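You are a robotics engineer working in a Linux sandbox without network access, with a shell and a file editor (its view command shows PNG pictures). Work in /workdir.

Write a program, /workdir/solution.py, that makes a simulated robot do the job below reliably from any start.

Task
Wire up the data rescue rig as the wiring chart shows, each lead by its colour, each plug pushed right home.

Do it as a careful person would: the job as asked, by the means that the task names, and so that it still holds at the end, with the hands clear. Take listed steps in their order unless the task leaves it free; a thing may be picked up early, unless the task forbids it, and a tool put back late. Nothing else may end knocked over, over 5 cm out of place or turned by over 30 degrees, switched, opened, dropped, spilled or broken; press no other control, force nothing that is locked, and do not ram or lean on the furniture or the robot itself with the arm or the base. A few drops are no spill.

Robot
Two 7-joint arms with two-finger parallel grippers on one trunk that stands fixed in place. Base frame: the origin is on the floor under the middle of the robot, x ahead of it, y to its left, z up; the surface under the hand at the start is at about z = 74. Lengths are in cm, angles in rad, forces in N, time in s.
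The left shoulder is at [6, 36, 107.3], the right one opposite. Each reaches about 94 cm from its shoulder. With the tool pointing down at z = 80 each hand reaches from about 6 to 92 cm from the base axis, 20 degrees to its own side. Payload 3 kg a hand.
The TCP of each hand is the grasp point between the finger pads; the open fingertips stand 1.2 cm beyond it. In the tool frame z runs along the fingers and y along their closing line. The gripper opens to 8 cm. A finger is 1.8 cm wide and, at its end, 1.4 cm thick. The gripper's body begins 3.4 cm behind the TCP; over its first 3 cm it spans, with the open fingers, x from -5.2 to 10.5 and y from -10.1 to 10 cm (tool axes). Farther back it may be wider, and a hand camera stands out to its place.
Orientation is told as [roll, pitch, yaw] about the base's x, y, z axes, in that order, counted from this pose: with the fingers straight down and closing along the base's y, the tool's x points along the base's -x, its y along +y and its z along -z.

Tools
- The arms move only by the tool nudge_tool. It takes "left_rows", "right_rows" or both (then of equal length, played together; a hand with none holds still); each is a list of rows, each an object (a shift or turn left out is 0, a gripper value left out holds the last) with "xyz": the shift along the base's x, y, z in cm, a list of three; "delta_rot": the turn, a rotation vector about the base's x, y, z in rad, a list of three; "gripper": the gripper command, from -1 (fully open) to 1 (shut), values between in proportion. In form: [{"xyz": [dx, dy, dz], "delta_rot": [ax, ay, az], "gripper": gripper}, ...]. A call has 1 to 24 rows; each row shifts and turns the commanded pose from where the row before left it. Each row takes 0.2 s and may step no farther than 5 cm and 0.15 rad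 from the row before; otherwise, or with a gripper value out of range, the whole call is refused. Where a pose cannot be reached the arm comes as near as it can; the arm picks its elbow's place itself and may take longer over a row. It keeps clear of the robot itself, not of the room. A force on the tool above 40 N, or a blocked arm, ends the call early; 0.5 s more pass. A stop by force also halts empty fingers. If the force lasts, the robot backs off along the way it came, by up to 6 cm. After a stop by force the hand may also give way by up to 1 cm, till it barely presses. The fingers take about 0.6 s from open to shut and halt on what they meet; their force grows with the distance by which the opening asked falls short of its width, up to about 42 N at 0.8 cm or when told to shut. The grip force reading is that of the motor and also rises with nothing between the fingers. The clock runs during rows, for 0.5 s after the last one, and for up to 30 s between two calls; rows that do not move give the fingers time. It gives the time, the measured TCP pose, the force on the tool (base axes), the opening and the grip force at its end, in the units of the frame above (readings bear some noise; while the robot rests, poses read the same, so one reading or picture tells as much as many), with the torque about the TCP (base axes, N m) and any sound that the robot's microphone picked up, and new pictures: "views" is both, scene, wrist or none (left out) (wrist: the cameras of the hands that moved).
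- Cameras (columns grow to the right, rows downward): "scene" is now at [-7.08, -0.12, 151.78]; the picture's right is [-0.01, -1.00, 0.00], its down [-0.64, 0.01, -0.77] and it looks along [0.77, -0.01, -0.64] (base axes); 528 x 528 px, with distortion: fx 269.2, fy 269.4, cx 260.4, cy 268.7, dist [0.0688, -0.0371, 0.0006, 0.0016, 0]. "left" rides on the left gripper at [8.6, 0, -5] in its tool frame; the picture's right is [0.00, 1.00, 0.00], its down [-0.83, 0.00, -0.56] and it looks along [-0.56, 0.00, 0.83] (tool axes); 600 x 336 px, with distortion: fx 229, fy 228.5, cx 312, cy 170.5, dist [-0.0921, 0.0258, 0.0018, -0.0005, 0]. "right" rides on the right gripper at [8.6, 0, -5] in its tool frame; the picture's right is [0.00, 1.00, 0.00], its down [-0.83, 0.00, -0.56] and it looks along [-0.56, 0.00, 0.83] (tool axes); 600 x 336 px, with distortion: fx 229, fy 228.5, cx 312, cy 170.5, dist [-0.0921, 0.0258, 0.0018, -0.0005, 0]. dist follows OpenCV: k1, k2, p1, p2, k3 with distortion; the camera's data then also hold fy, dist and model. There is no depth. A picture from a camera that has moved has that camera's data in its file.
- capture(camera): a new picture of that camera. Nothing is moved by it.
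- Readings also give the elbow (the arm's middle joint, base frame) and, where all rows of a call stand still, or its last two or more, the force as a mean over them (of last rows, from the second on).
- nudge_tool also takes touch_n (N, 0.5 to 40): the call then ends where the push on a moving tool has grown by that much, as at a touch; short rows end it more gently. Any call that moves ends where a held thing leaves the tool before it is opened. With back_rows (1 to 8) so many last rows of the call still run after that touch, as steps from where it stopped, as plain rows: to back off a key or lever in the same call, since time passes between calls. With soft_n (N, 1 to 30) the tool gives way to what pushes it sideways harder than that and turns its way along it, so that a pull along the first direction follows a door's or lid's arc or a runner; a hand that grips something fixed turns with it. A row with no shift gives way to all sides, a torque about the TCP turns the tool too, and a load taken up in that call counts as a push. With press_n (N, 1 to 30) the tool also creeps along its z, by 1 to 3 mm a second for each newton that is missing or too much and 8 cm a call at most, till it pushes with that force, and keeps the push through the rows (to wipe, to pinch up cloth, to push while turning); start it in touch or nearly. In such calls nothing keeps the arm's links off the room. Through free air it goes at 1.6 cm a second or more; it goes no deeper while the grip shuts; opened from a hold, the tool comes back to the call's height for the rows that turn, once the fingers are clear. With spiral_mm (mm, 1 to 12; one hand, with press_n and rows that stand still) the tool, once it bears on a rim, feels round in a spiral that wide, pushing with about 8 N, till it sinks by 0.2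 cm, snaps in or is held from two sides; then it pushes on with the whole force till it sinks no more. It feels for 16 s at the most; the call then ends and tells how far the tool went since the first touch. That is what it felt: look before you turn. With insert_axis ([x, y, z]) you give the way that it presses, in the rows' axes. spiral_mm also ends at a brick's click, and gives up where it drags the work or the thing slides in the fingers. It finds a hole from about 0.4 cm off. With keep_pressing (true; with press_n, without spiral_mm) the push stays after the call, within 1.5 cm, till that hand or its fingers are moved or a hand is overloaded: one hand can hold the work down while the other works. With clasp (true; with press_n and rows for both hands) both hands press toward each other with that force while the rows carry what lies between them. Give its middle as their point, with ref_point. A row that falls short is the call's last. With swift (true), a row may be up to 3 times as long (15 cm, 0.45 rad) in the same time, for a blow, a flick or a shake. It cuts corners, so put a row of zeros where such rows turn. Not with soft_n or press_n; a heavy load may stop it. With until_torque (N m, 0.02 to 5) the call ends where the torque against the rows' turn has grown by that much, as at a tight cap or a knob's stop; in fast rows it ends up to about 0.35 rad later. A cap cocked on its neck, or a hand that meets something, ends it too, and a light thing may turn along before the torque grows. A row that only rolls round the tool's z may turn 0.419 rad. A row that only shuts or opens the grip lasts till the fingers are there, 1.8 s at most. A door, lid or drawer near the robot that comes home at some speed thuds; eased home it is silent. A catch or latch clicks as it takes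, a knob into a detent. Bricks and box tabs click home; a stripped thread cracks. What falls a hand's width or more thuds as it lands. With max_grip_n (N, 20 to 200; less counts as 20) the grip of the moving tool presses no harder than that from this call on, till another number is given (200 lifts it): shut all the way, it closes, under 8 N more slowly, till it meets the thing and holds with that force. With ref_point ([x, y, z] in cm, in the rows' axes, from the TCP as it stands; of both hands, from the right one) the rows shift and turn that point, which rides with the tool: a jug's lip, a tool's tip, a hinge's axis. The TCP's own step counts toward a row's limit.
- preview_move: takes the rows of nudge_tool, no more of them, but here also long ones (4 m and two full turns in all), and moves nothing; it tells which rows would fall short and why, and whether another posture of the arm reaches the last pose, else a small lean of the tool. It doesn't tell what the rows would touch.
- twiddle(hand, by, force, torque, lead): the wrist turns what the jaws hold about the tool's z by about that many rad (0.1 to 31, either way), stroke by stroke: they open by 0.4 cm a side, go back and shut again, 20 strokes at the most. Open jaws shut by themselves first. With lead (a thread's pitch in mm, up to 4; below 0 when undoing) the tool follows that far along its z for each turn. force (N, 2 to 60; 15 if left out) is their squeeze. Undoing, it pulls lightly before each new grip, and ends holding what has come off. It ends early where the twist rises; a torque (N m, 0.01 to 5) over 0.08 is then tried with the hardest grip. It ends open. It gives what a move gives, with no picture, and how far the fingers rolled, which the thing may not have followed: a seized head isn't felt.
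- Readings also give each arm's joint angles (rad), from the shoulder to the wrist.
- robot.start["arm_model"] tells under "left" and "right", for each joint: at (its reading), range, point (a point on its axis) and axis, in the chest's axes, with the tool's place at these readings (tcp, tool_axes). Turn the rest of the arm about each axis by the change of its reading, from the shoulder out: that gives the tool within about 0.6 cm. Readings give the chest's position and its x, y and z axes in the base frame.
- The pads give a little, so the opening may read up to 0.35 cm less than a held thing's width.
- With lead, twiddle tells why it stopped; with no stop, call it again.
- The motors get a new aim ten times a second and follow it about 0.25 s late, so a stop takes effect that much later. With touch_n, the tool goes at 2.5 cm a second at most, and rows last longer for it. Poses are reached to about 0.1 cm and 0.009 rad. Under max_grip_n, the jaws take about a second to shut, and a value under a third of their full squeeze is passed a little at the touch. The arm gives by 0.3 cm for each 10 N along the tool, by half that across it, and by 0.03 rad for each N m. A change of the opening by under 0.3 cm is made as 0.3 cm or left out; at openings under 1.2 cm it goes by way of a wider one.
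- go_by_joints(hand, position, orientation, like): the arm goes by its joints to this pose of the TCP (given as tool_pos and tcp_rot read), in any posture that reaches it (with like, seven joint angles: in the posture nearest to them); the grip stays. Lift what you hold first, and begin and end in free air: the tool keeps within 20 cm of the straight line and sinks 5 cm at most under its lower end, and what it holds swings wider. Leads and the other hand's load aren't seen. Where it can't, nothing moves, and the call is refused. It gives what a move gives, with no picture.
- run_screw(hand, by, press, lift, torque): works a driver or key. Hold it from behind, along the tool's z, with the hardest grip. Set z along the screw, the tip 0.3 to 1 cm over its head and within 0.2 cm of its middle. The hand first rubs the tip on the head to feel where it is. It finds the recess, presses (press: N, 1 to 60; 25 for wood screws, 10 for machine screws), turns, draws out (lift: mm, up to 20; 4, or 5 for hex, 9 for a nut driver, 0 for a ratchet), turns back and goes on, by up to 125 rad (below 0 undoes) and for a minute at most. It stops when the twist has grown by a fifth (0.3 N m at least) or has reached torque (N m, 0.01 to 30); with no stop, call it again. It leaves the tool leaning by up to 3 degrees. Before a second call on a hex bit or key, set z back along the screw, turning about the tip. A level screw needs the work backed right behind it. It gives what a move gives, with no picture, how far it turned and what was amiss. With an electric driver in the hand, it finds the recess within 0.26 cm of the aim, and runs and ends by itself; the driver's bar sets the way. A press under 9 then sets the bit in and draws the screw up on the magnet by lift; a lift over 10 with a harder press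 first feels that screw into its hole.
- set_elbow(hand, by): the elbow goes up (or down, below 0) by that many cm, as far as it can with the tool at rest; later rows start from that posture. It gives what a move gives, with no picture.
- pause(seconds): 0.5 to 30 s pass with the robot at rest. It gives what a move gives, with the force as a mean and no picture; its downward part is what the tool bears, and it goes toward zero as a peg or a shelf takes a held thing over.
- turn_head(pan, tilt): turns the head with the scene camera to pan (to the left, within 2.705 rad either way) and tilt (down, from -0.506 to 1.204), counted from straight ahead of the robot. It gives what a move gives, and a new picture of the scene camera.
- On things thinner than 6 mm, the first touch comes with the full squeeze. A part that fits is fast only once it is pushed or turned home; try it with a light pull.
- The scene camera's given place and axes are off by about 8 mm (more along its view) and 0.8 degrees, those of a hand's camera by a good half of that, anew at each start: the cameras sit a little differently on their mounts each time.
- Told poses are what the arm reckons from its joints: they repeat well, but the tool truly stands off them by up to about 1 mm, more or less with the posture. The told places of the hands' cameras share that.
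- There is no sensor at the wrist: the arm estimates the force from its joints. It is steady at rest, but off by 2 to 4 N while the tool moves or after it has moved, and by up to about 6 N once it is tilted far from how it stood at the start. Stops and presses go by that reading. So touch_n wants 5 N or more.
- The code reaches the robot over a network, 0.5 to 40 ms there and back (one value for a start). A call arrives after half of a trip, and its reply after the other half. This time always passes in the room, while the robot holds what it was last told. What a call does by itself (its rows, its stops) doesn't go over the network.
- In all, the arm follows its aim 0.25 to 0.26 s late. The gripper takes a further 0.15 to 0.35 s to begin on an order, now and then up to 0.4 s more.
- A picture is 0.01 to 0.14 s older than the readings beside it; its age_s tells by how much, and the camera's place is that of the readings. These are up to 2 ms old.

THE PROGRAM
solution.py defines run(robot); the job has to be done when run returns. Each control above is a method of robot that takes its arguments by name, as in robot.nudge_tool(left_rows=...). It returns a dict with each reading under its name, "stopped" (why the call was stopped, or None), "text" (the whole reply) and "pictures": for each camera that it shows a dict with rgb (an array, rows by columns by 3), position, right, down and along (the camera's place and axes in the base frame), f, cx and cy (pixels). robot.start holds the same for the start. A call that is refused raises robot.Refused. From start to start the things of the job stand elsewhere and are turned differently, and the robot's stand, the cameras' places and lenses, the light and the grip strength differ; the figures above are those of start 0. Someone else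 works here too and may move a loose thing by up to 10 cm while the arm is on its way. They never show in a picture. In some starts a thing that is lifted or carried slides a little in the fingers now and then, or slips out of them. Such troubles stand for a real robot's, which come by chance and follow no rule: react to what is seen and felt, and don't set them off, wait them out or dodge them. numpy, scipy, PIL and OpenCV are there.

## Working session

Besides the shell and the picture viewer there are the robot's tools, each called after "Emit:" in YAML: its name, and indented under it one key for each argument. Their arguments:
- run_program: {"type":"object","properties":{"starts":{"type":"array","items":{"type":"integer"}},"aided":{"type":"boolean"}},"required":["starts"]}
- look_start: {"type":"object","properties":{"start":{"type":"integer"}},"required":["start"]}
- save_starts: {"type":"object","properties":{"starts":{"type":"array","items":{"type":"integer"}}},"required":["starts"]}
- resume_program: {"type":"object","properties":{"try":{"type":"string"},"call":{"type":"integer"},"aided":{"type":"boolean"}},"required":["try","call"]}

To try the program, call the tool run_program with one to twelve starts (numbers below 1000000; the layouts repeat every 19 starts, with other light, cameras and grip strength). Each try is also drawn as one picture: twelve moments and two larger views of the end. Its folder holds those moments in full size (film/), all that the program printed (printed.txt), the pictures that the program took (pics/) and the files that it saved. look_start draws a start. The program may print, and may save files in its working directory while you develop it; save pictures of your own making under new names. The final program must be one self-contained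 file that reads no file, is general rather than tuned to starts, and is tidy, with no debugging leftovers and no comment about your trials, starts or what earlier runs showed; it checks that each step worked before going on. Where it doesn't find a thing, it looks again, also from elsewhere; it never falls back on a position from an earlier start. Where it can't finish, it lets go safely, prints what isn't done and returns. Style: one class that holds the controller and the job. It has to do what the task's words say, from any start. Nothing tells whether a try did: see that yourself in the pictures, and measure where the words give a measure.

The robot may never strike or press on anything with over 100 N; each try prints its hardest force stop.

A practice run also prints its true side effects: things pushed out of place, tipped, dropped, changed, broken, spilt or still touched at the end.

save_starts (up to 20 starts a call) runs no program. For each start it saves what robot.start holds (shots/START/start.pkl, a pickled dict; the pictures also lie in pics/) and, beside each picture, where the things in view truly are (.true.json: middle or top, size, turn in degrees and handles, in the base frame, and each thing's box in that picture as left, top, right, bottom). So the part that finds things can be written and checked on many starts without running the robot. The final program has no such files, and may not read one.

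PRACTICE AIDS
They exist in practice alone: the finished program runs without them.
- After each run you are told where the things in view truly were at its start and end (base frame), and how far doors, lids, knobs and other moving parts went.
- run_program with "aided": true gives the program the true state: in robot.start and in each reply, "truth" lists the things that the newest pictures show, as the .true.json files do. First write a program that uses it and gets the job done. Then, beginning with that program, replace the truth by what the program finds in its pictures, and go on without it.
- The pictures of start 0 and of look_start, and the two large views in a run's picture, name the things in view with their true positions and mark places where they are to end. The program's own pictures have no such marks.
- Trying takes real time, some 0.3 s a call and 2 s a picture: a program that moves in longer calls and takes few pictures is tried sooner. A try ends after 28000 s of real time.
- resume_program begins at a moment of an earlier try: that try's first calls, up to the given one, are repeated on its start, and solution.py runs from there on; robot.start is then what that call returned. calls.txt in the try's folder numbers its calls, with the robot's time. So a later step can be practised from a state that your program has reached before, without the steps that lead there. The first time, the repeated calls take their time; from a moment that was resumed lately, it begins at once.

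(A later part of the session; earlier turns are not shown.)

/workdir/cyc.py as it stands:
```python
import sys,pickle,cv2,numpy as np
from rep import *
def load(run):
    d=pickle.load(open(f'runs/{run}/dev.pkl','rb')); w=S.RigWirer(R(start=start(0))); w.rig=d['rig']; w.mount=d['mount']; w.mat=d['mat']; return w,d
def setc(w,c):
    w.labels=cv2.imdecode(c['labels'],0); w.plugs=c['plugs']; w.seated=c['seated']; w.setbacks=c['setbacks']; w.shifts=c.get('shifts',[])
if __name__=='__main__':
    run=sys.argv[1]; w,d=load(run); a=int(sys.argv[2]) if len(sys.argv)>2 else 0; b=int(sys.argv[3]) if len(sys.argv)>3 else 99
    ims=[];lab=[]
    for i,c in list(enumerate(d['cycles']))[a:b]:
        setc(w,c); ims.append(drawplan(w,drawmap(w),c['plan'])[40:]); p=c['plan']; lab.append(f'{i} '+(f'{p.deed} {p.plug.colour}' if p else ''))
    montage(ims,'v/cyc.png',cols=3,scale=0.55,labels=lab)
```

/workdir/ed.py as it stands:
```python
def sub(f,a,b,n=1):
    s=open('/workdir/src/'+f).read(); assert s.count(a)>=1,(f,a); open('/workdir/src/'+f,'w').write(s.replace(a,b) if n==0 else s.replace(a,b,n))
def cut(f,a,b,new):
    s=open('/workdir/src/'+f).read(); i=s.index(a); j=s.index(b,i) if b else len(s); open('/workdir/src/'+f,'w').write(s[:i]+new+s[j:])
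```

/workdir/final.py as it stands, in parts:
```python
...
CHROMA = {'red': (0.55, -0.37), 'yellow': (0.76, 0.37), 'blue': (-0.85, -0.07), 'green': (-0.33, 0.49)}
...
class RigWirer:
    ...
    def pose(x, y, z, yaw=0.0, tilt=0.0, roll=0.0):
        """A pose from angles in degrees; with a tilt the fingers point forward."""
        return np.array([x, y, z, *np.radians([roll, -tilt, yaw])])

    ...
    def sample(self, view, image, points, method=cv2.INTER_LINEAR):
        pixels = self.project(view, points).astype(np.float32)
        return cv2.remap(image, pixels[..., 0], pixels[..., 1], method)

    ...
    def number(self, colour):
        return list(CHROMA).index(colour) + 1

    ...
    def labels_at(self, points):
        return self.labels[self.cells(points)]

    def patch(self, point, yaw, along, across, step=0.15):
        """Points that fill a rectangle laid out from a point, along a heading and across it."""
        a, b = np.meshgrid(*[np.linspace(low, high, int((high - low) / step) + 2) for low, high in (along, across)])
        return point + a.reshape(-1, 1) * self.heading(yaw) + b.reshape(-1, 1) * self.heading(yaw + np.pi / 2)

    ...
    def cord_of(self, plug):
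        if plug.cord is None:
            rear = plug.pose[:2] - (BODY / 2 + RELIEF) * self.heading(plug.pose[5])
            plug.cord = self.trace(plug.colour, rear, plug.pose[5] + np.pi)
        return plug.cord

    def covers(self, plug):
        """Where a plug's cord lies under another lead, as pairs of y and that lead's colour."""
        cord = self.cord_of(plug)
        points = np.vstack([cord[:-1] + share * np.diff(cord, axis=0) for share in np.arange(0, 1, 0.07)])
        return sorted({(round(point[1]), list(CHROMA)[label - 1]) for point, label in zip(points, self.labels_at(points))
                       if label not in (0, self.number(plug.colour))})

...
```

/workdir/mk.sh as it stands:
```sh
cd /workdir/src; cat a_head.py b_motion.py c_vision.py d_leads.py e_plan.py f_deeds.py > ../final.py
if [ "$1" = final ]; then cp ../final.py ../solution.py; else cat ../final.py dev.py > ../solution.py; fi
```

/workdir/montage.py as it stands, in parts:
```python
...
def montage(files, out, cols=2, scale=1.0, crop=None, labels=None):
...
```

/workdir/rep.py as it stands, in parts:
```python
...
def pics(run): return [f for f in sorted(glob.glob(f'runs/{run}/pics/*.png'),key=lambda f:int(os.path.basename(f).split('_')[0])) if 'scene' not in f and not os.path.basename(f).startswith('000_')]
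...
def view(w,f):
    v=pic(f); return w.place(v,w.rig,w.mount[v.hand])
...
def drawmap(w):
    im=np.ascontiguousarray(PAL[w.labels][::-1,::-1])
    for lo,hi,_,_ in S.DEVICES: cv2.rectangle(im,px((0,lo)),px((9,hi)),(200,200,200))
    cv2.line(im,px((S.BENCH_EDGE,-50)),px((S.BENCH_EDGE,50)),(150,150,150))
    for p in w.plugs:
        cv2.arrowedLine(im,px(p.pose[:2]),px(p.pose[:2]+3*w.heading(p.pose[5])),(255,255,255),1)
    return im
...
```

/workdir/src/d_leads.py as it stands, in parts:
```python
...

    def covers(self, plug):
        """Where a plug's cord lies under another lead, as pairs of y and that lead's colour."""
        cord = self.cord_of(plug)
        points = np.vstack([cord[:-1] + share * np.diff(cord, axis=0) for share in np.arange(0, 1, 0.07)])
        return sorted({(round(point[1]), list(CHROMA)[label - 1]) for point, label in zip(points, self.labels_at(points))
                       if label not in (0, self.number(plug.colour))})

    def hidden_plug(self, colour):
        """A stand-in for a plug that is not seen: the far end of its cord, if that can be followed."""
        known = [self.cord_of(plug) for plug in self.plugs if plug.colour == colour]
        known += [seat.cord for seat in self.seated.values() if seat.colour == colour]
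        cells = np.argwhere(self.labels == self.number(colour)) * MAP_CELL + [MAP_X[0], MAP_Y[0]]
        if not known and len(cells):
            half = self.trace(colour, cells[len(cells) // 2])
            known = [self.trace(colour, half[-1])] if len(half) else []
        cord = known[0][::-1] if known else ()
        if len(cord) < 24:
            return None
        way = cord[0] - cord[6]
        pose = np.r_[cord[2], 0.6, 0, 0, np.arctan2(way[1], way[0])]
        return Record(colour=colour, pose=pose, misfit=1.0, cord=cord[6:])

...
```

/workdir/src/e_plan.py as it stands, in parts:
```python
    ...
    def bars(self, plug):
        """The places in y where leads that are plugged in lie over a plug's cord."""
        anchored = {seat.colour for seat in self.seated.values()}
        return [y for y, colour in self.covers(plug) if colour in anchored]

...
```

Emit:
resume_program:
  try: "025_start77"
  call: 297

```text
start 77: the program ran to its end; ended at 693 s after 147 calls; force stops 0; side effects: none; picture: runs/034_start77/film.png
truly, at the start (base frame, cm): red lead middle [58.9, 4.9, 74.3]; red plug middle [59.6, 26.4, 74.6], turned -11.0 degrees; red plug middle [59.7, -16.6, 74.6], turned 171.0 degrees; yellow lead middle [53.4, 10.0, 74.3]; yellow plug middle [56.4, 35.3, 74.6], turned -7.0 degrees; yellow plug middle [50.5, -15.4, 74.6], turned 173.0 degrees; blue lead middle [65.4, 5.6, 74.2]; blue plug middle [65.4, 27.6, 74.5], turned 0.0 degrees; blue plug middle [65.4, -16.4, 74.5], turned 180.0 degrees; green lead middle [55.2, -7.1, 74.4]; green plug middle [61.4, 13.2, 74.7], turned -38.0 degrees; green plug middle [54.8, -29.0, 74.6], turned 172.0 degrees; lithium cell middle [61.5, -54.7, 75.3], turned -90.0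 degrees; lithium cell middle [66.7, -54.7, 75.3], turned 90.0 degrees; lithium cell middle [71.9, -54.7, 75.3], turned -90.0 degrees; screen cleaner middle [58.3, 49.7, 79.6], turned -90.0 degrees
truly, at the end (base frame, cm): red lead middle [56.2, 22.1, 75.3]; red plug middle [67.2, 30.3, 77.2], turned -90.0 degrees; red plug middle [67.2, 12.7, 77.1], turned -90.0 degrees; yellow lead middle [55.2, 9.5, 75.6]; yellow plug middle [67.2, 22.7, 77.2], turned -90.0 degrees; yellow plug middle [67.2, -2.8, 77.2], turned -90.0 degrees; blue lead middle [53.1, -6.2, 75.4]; blue plug middle [55.6, 6.6, 75.0], turned 101.0 degrees; blue plug middle [67.2, -7.6, 77.2], turned -89.0 degrees; green lead middle [56.2, -20.1, 75.7]; green plug middle [67.4, -17.1, 77.2], turned -90.0 degrees; green plug middle [67.4, -26.1, 77.2], turned -90.0 degrees; soft brush middle [55.0, 56.3, 79.9], turned -90.0 degrees; screen cleaner middle [58.3, 49.7, 79.6], turned -90.0 degrees; swab tube middle [61.6, 56.3, 79.7], turned -90.0 degrees; cleaning pen middle [64.9, 49.7, 80.3], turned -90.0 degrees
Trying again: the blue plug was not squarely in the fingers
Trying again: the blue plug was not squarely in the fingers
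Trying again: the blue plug was not squarely in the fingers
Trying again: the blue plug was not squarely in the fingers
Trying again: the blue plug was not squarely in the fingers
Trying again: the blue plug was not squarely in the fingers
Trying again: the blue plug was not squarely in the fingers
Not done: blue into dock DATA
 0:g-bL1.02! 1:g-bL1.02! 2:r-b 3:g-bL1.91! 4:g-bL1.91! 5:g-bL1.91! 6:g-bL1.02! 7:c-b 8:g-bL1.02!
```

```bash
cd /workdir && python3 cyc.py 034_start77 0 9; grep -E "^CYCLE|PLAN|afresh|plugs" runs/034_start77/log.txt | cut -c1-260
```

```text
CYCLE 0 t 461.4 pic 0 cpu 0.0 seats g0.04 g0.00 y-0.04 y-0.02 r-0.00 r-0.09 b-0.08
  plugs [('b', -13.1, 8.5, 81.3, 90.0, 0.23)]
  PLAN grasp blue [-13.08   8.52   0.85  90.     0.    81.31] cost 1.4 {'socket': 'dock DATA', 'hand': 'right', 'gap': 0.15, 'draw': None, 'covered': np.False_}
   afresh 1.02125
CYCLE 1 t 489.2 pic 5 cpu 0.0 seats g0.07 g-0.02 y0.04 y-0.04 r0.09 r-0.08 b-0.11
  plugs [('b', -10.4, 5.1, 22.4, 90.0, 0.12)]
  PLAN grasp blue [-10.38   5.1    0.85  90.     0.    22.45] cost 0.3 {'socket': 'dock DATA', 'hand': 'left', 'gap': 0.15, 'draw': None, 'covered': np.False_}
   afresh 1.0225
CYCLE 2 t 516.5 pic 10 cpu 0.0 seats g0.04 g-0.01 y-0.06 y-0.03 r-0.01 r-0.07 b-0.09
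  plugs [('b', -9.9, 7.3, 15.2, 90.0, 0.12)]
  PLAN rake blue [-9.87  7.27  0.85 90.    0.   15.15] cost 18.8 {'hand': 'right', 'pose': array([ -7.79, -12.69,   1.4 ,   0.  , -10.  ,   0.  ]), 'end': array([-12.52, -12.69,   1.4 ,   0.  , -10.  ,   0.  ])}
CYCLE 3 t 536.5 pic 14 cpu 0.0 seats g0.05 g-0.03 y-0.03 y-0.06 r-0.01 r-0.06 b-0.13
  plugs [('b', -11.9, 7.5, 70.5, 0.0, 0.15)]
  PLAN grasp blue [-11.9    7.48   0.5    0.     0.    70.48] cost 4.1 {'socket': 'dock DATA', 'hand': 'left', 'gap': 0.15, 'draw': None, 'covered': np.False_}
   afresh 1.913
CYCLE 4 t 563.8 pic 19 cpu 0.0 seats g0.04 g-0.04 y0.01 y-0.09 r0.03 r-0.06 b-0.15
  plugs [('b', -9.7, 9.1, 22.5, 0.0, 0.15)]
  PLAN grasp blue [-9.69  9.1   0.5   0.    0.   22.52] cost 0.3 {'socket': 'dock DATA', 'hand': 'left', 'gap': 0.15, 'draw': None, 'covered': np.False_}
   afresh 1.911
CYCLE 5 t 589.6 pic 24 cpu 0.0 seats g0.12 g-0.04 y-0.04 y-0.08 r0.01 r-0.10 b-0.13
  plugs [('b', -9.8, 9.9, 20.4, 0.0, 0.18)]
  PLAN grasp blue [-9.81  9.92  0.5   0.    0.   20.4 ] cost 3.3 {'socket': 'dock DATA', 'hand': 'left', 'gap': 0.15, 'draw': None, 'covered': np.False_}
   afresh 1.9140000000000001
CYCLE 6 t 618.8 pic 29 cpu 0.0 seats g0.05 g-0.04 y-0.05 y-0.06 r-0.01 r-0.08 b-0.10
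  plugs [('b', -9.0, 3.9, 0.2, 0.0, 0.11)]
  PLAN grasp blue [-9.01  3.93  0.5   0.    0.    0.15] cost 3.3 {'socket': 'dock DATA', 'hand': 'left', 'gap': 0.15, 'draw': None, 'covered': np.False_}
   afresh 1.023
CYCLE 7 t 644.8 pic 34 cpu 0.5 seats g0.05 g-0.01 y-0.06 y-0.06 r0.00 r-0.09 b-0.08
  plugs [('b', -9.2, 4.3, -0.6, 0.0, 0.2)]
  PLAN carry blue [-9.16  4.28  0.5   0.    0.   -0.61] cost 5.0 {'hand': 'right', 'pose': array([-12.94,   4.06,   1.31,   0.  ,  -4.  ,   9.39]), 'opening': 1.5, 'width': 0.4, 'path': array([-14.3 ,   2.57,   1.61,   0.  ,  -4.  ,  77.86])}
CYCLE 8 t 668.0 pic 38 cpu 0.0 seats g0.00 g-0.00 y-0.06 y-0.01 r-0.03 r-0.05 b-0.07
  plugs [('b', -12.8, 6.5, 51.3, 90.0, 0.13)]
  PLAN grasp blue [-12.77   6.54   0.85  90.     0.    51.27] cost 3.4 {'socket': 'dock DATA', 'hand': 'left', 'gap': 0.15, 'draw': None, 'covered': np.False_}
   afresh 1.022
```

View /workdir/v/cyc.png

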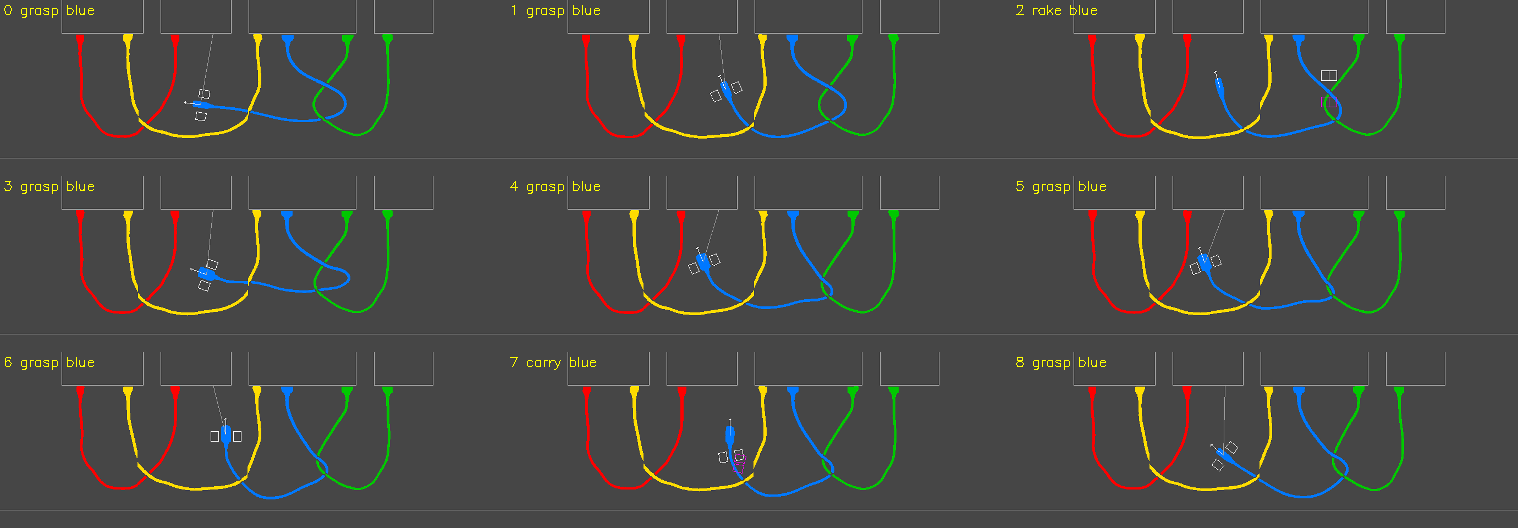

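```bash
cd /workdir && python3 cyc.py 025_start77 0 12; grep -E "PLAN" runs/025_start77/log.txt | head -12 | cut -c1-260
```

```text
  PLAN grasp green [-13.7  -28.66   0.65   0.     0.   -98.34] cost 1.1 {'socket': 'store LAN', 'hand': 'right', 'gap': 0.15, 'draw': None, 'covered': np.False_}
  PLAN rake green [-7.99 10.82  0.65  0.    0.   71.1 ] cost 6.1 {'hand': 'left', 'pose': array([ -7.26,   7.19,   1.4 ,   0.  , -10.  ,   0.  ]), 'end': array([-12.52,   7.19,   1.4 ,   0.  , -10.  ,   0.  ])}
  PLAN grasp green [-12.62  10.74   0.65   0.     0.    74.9 ] cost 0.9 {'socket': 'cloner LAN', 'hand': 'right', 'gap': 0.42, 'draw': None, 'covered': np.False_}
  PLAN grasp yellow [-12.18  35.34   0.6    0.     0.    83.18] cost 0.2 {'socket': 'supply 19 V', 'hand': 'left', 'gap': 0.15, 'draw': None, 'covered': np.False_}
  PLAN grasp yellow [ -17.92  -14.75    0.6     0.      0.   -100.73] cost 3.3 {'socket': 'cloner 19 V', 'hand': 'left', 'gap': 0.42, 'draw': None, 'covered': True}
  PLAN carry red [-9.12 25.79  0.6   0.    0.   70.1 ] cost 5.6 {'hand': 'left', 'pose': array([-11.3 ,  19.37,   1.31,   0.  ,  -4.  , -86.14]), 'opening': np.float64(2.0530694955377387), 'width': 0.4, 'path': array([-13.3 ,  20.99,   1.61,   0.  ,  -4.  , -8
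  PLAN grasp red [-13.25  27.75   0.6    0.     0.    88.79] cost 0.7 {'socket': 'supply 12 V', 'hand': 'left', 'gap': 0.15, 'draw': array([-16.  ,  42.  ,  15.82,   0.  ,  -6.  ,  90.  ]), 'covered': np.False_}
  PLAN grasp red [-12.98   2.96   0.6    0.     0.   -77.54] cost 0.0 {'socket': 'dock 12 V', 'hand': 'left', 'gap': 0.15, 'draw': None, 'covered': np.False_}
  PLAN rake blue [ -3.14 -16.15   0.5    0.     0.   -90.65] cost 6.4 {'hand': 'right', 'pose': array([ -2.08,  -8.37,   1.46,   0.  , -16.  ,   0.  ]), 'end': array([-12.52,  -8.37,   1.4 ,   0.  , -10.  ,   0.  ])}
  PLAN grasp blue [-11.84 -16.31   0.5    0.     0.   -79.08] cost 1.1 {'socket': 'cloner SOURCE', 'hand': 'right', 'gap': 0.15, 'draw': array([-16. , -31. ,  12.3,   0. ,  -6. , -90. ]), 'covered': np.False_}
  PLAN carry blue [-10.34   9.43   0.5    0.     0.    86.53] cost 4.9 {'hand': 'right', 'pose': array([-10.65,   5.65,   1.31,   0.  ,  -4.  ,  63.79]), 'opening': np.float64(2.0530694955377387), 'width': 0.4, 'path': array([-13.7 ,   4.63,   1.61,   0.  ,  -
  PLAN carry blue [-13.29   7.75   0.6    0.     0.    86.  ] cost 5.4 {'hand': 'right', 'pose': array([-13.53,   4.26,   1.31,   0.  ,  -4.  ,  84.25]), 'opening': 1.5, 'width': 0.4, 'path': array([-14.67,   6.95,   1.61,   0.  ,  -4.  ,  88.97])}
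```

View /workdir/v/cyc.png

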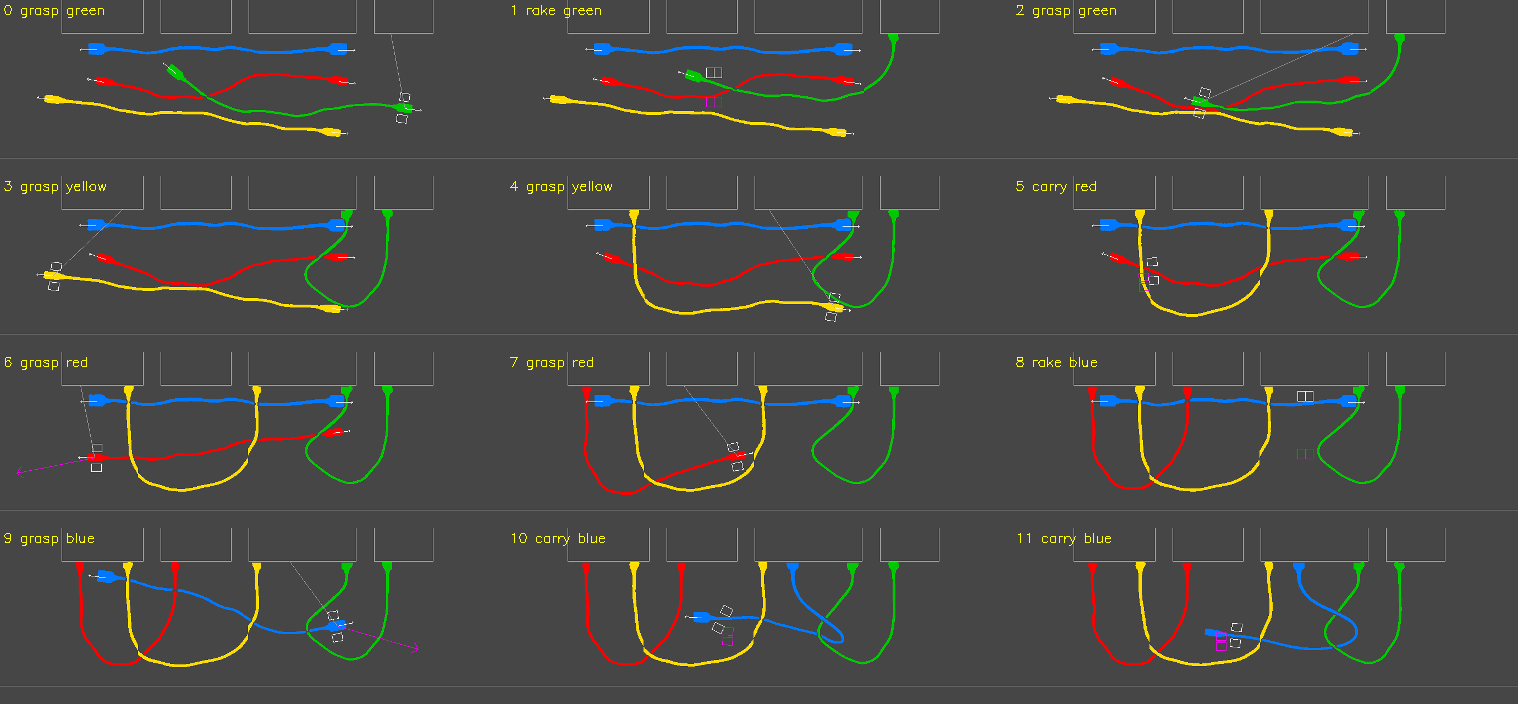

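```bash
cd /workdir && cat > t30.py <<'EOF'
import sys
from cyc import *
run=sys.argv[1]; w,d=load(run); c=d['cycles'][int(sys.argv[2])]; setc(w,c)
for p in w.plugs: print(p.colour,p.pose.round(1),w.covers(p),w.bars(p))
im=drawmap(w); print(im.shape, c['pic'])
cv2.imwrite('v/b.png',cv2.resize(im[40:,450:],None,fx=2,fy=2,interpolation=cv2.INTER_NEAREST))
EOF
python3 t30.py 025_start77 9; cat t29.py; python3 t29.py 025_start77:9:1 025_start77:9:3 025_start77:9:2 025_start77:9:0
```

```text
blue [-11.8 -16.3   0.5   0.    0.   -1.4] [(-1, 'yellow'), (13, 'red'), (22, 'yellow')] [-1, 13, 22]
blue [-3.  25.8  0.5  0.   0.   1.4] [(-11, 'green'), (-1, 'yellow'), (13, 'red'), (22, 'yellow')] [-11, -1, 13, 22]
(360, 920, 3) 58
from cyc import *
ims=[];lab=[]
for a in sys.argv[1:]:
    run,c,ks=a.split(':'); w,d=load(run); F=pics(run); p=d['cycles'][int(c)]['pic']
    vs=sorted([view(w,f) for f in F[p:p+4]],key=lambda v:-v.origin[1])
    for k in ks:
        ims.append(np.ascontiguousarray(vs[int(k)].rgb[:,:,::-1])); lab.append(a+' '+k)
montage(ims,'v/a.png',cols=3,scale=0.9,labels=lab)
```

View /workdir/v/a.png

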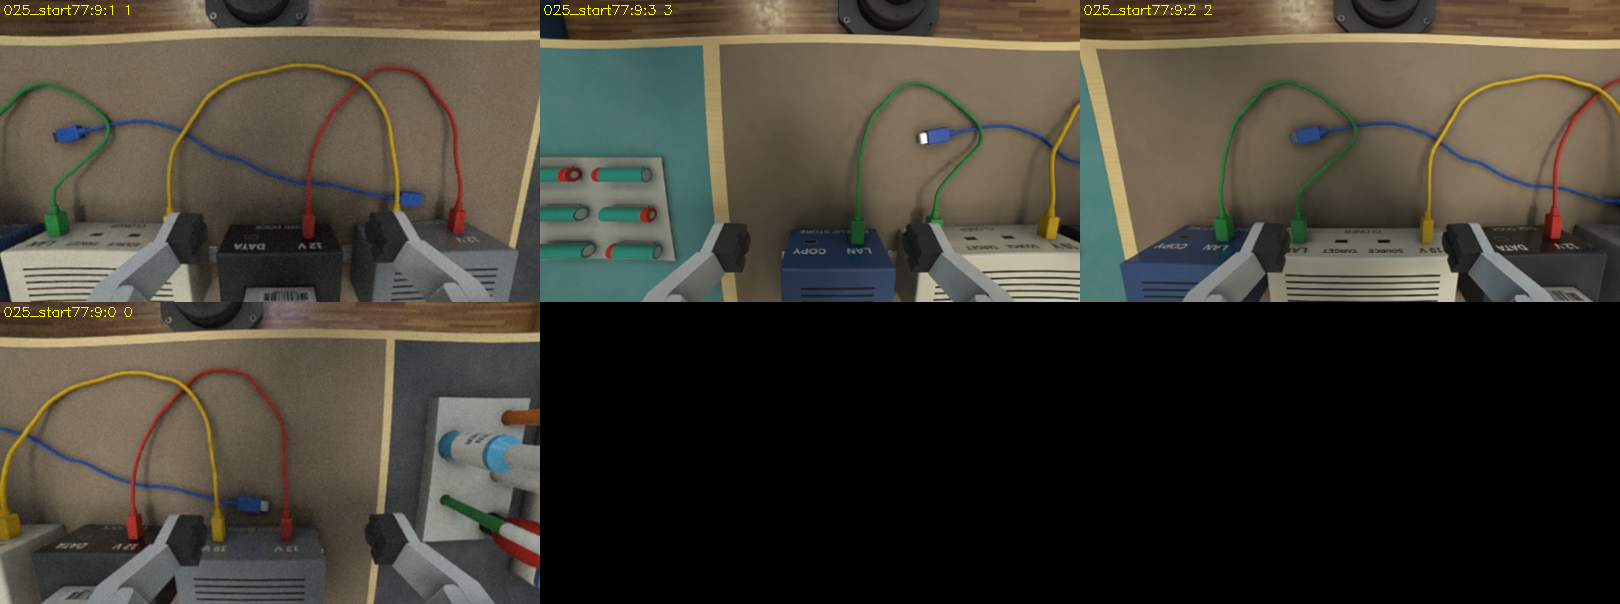

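```bash
cd /workdir && cat > t31.py <<'EOF'
import sys,glob,os
from cyc import *
def covers2(self, plug):
    cord, own, found = self.cord_of(plug), self.number(plug.colour), set()
    for start, end in zip(cord, cord[1:]):
        yaw = np.arctan2(*(end - start)[::-1])
        for point in np.linspace(start, end, 6):
            if np.mean(self.labels_at(self.patch(point, yaw, (0, 0), (-0.3, 0.3), 0.05)) == own) < TH:
                near = set(self.labels_at(self.patch(point, yaw, (-0.3, 0.3), (-0.4, 0.4)))) - {0, own}
                found |= {(round(point[1]), list(S.CHROMA)[label - 1]) for label in near}
    return sorted(found)
TH=float(sys.argv[1])
ims=[];lab=[];n=0;lost=0
for run in sorted(os.path.basename(p) for pat in sys.argv[2:] for p in glob.glob('runs/'+pat+'_start*')):
    w,d=load(run)
    for i,c in enumerate(d['cycles'][:14]):
        setc(w,c)
        for p in w.plugs:
            if len(w.cord_of(p))<3: continue
            a,b=w.covers(p),covers2(w,p); n+=len(a)
            new=[e for e in b if not any(e[1]==f[1] and abs(e[0]-f[0])<3 for f in a)]
            gone=[e for e in a if not any(e[1]==f[1] and abs(e[0]-f[0])<3 for f in b)]
            for tag,es in (('new',new),('gone',gone)):
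                if es:
                    e=es[0]; q=p.cord[np.argmin(abs(p.cord[:,1]-e[0]))]
                    F=pics(run); vs=[view(w,f) for f in F[c['pic']:c['pic']+4]]; v=min(vs,key=lambda v:abs(v.origin[1]-q[1]))
                    x,y=np.meshgrid(q[0]+np.arange(2.5,-2.5,-.04),q[1]+np.arange(2.5,-2.5,-.04),indexing='ij')
                    ims.append(np.ascontiguousarray(w.sample(v,v.rgb,np.stack([x,y,0*x+.2],-1),cv2.INTER_CUBIC)[:,:,::-1])); lab.append(f'{tag} {p.colour[0]}<{e[1][0]} {run[9:]}:{i}')
print(n,len(ims),sum(l.startswith('new') for l in lab))
montage(ims[:96],'v/a.png',cols=12,scale=1.05,labels=lab[:96])
EOF
time python3 t31.py 0.1 016 025
```

```text
1951 96 95
real	0m32.033s
user	0m31.919s
sys	0m0.139s
```

View /workdir/v/a.png

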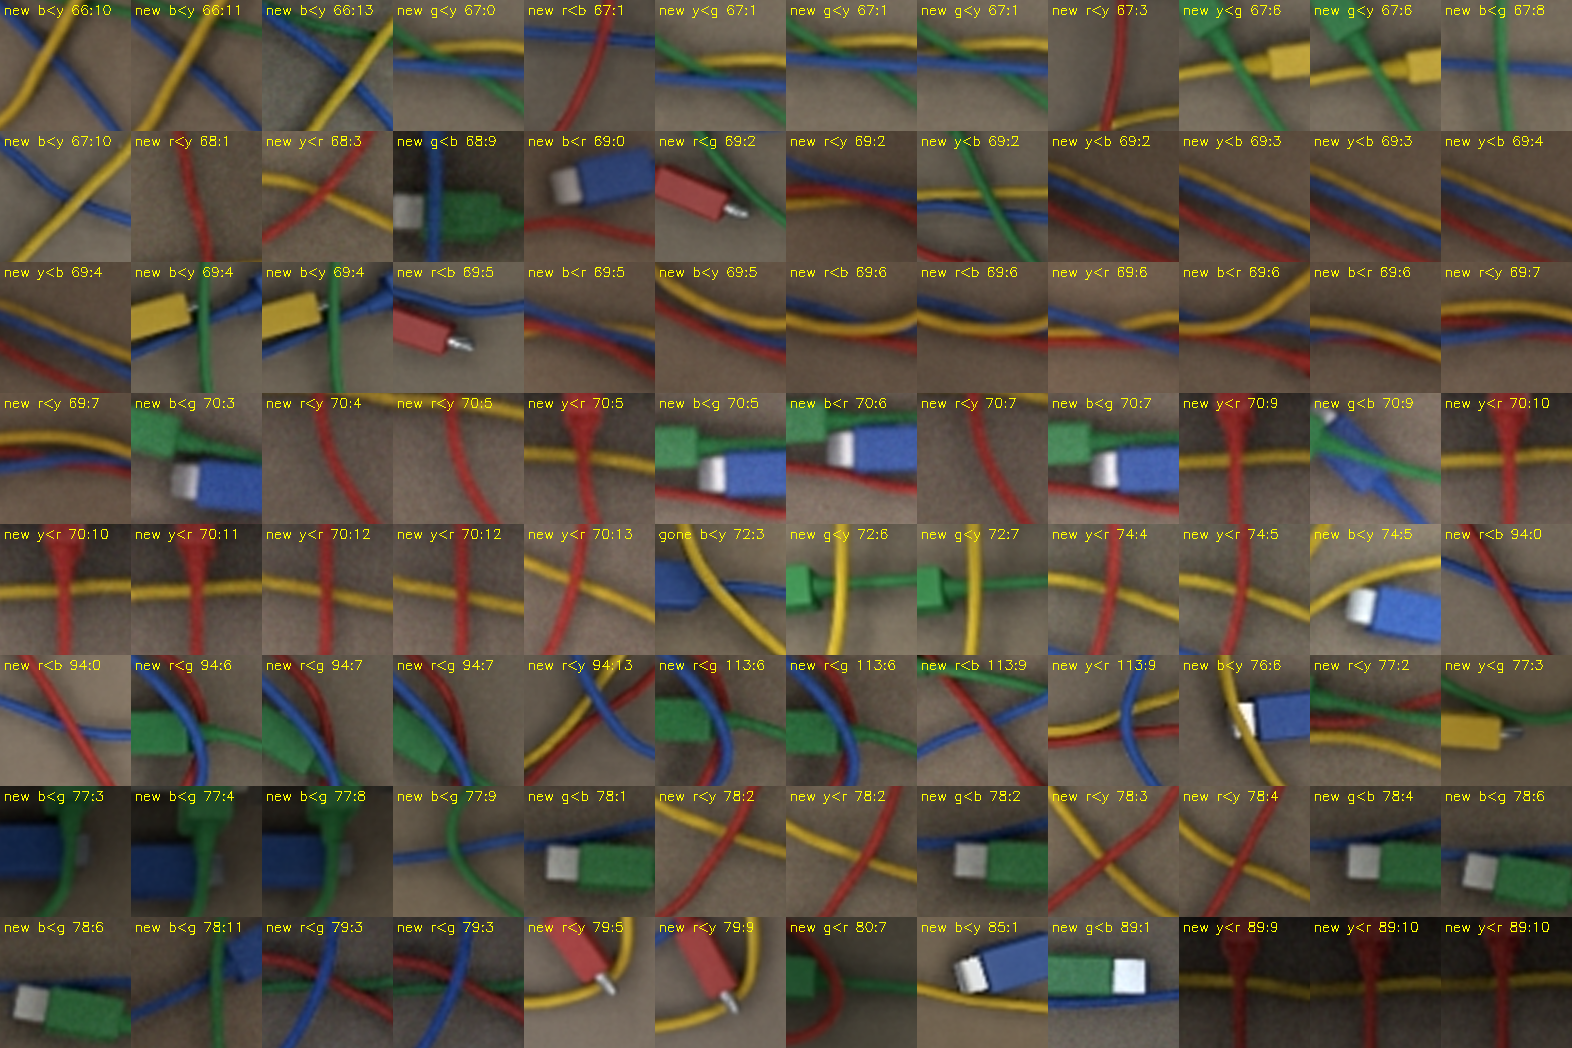

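```bash
cd /workdir && python3 - <<'EOF'
s=open('t31.py').read()
i=s.index('def covers2'); j=s.index('TH=float')
s=s[:i]+'''def covers2(self, plug):
    cord, own, found = self.cord_of(plug), self.number(plug.colour), set()
    for start, end in zip(cord, cord[1:]):
        yaw = np.arctan2(*(end - start)[::-1])
        for point in np.linspace(start, end, 7):
            over = {self.labels_at(point)}
            if own not in self.labels_at(self.patch(point, yaw, (-TH, TH), (-0.15, 0.15), 0.1)):
                left, right = (set(self.labels_at(self.patch(point, yaw, (-0.6, 0.6), span))) for span in ((0.3, 0.7), (-0.7, -0.3)))
                over |= left & right
            found |= {(round(point[1]), list(S.CHROMA)[label - 1]) for label in over - {0, own}}
    return sorted(found)
'''+s[j:]
open('t31.py','w').write(s)
EOF
time python3 t31.py 0.12 016 025
```

```text
1951 33 33
real	0m36.494s
user	0m36.563s
sys	0m0.090s
```

View /workdir/v/a.png

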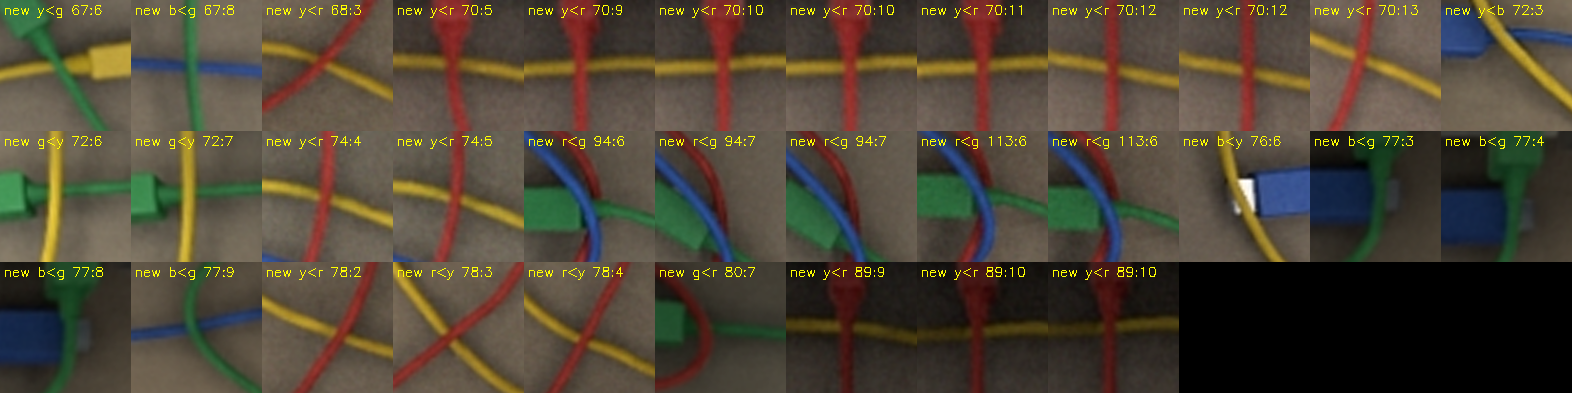

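```bash
cd /workdir && cat > e1.py <<'EOF'
from ed import *
cut('d_leads.py', "    def covers(self, plug):", "    def hidden_plug(self", '''    def covers(self, plug):
        """Where a plug's cord lies under another lead, as pairs of y and that lead's colour: there the
        other one shows on it, or on both sides of a gap in it."""
        cord, own, found = self.cord_of(plug), self.number(plug.colour), set()
        for start, end in zip(cord, cord[1:]):
            yaw = np.arctan2(*(end - start)[::-1])
            for point in np.linspace(start, end, 7):
                over = {self.labels_at(point)}
                if own not in over and own not in self.labels_at(self.patch(point, yaw, (-0.12, 0.12), (-0.15, 0.15), 0.1)):
                    left, right = (set(self.labels_at(self.patch(point, yaw, (-0.9, 0.9), span)))
                                   for span in ((0.3, 0.7), (-0.7, -0.3)))
                    over |= left & right
                found |= {(round(point[1]), list(CHROMA)[label - 1]) for label in over - {0, own}}
        return sorted(found)

''')
EOF
python3 e1.py && bash mk.sh && python3 t30.py 025_start77 9
```

```text
blue [-11.8 -16.3   0.5   0.    0.   -1.4] [(-11, 'green'), (-1, 'yellow'), (13, 'red'), (21, 'yellow'), (22, 'yellow')] [-11, -1, 13, 21, 22]
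blue [-3.  25.8  0.5  0.   0.   1.4] [(-11, 'green'), (-1, 'yellow'), (13, 'red'), (21, 'yellow'), (22, 'yellow')] [-11, -1, 13, 21, 22]
(360, 920, 3) 58
```

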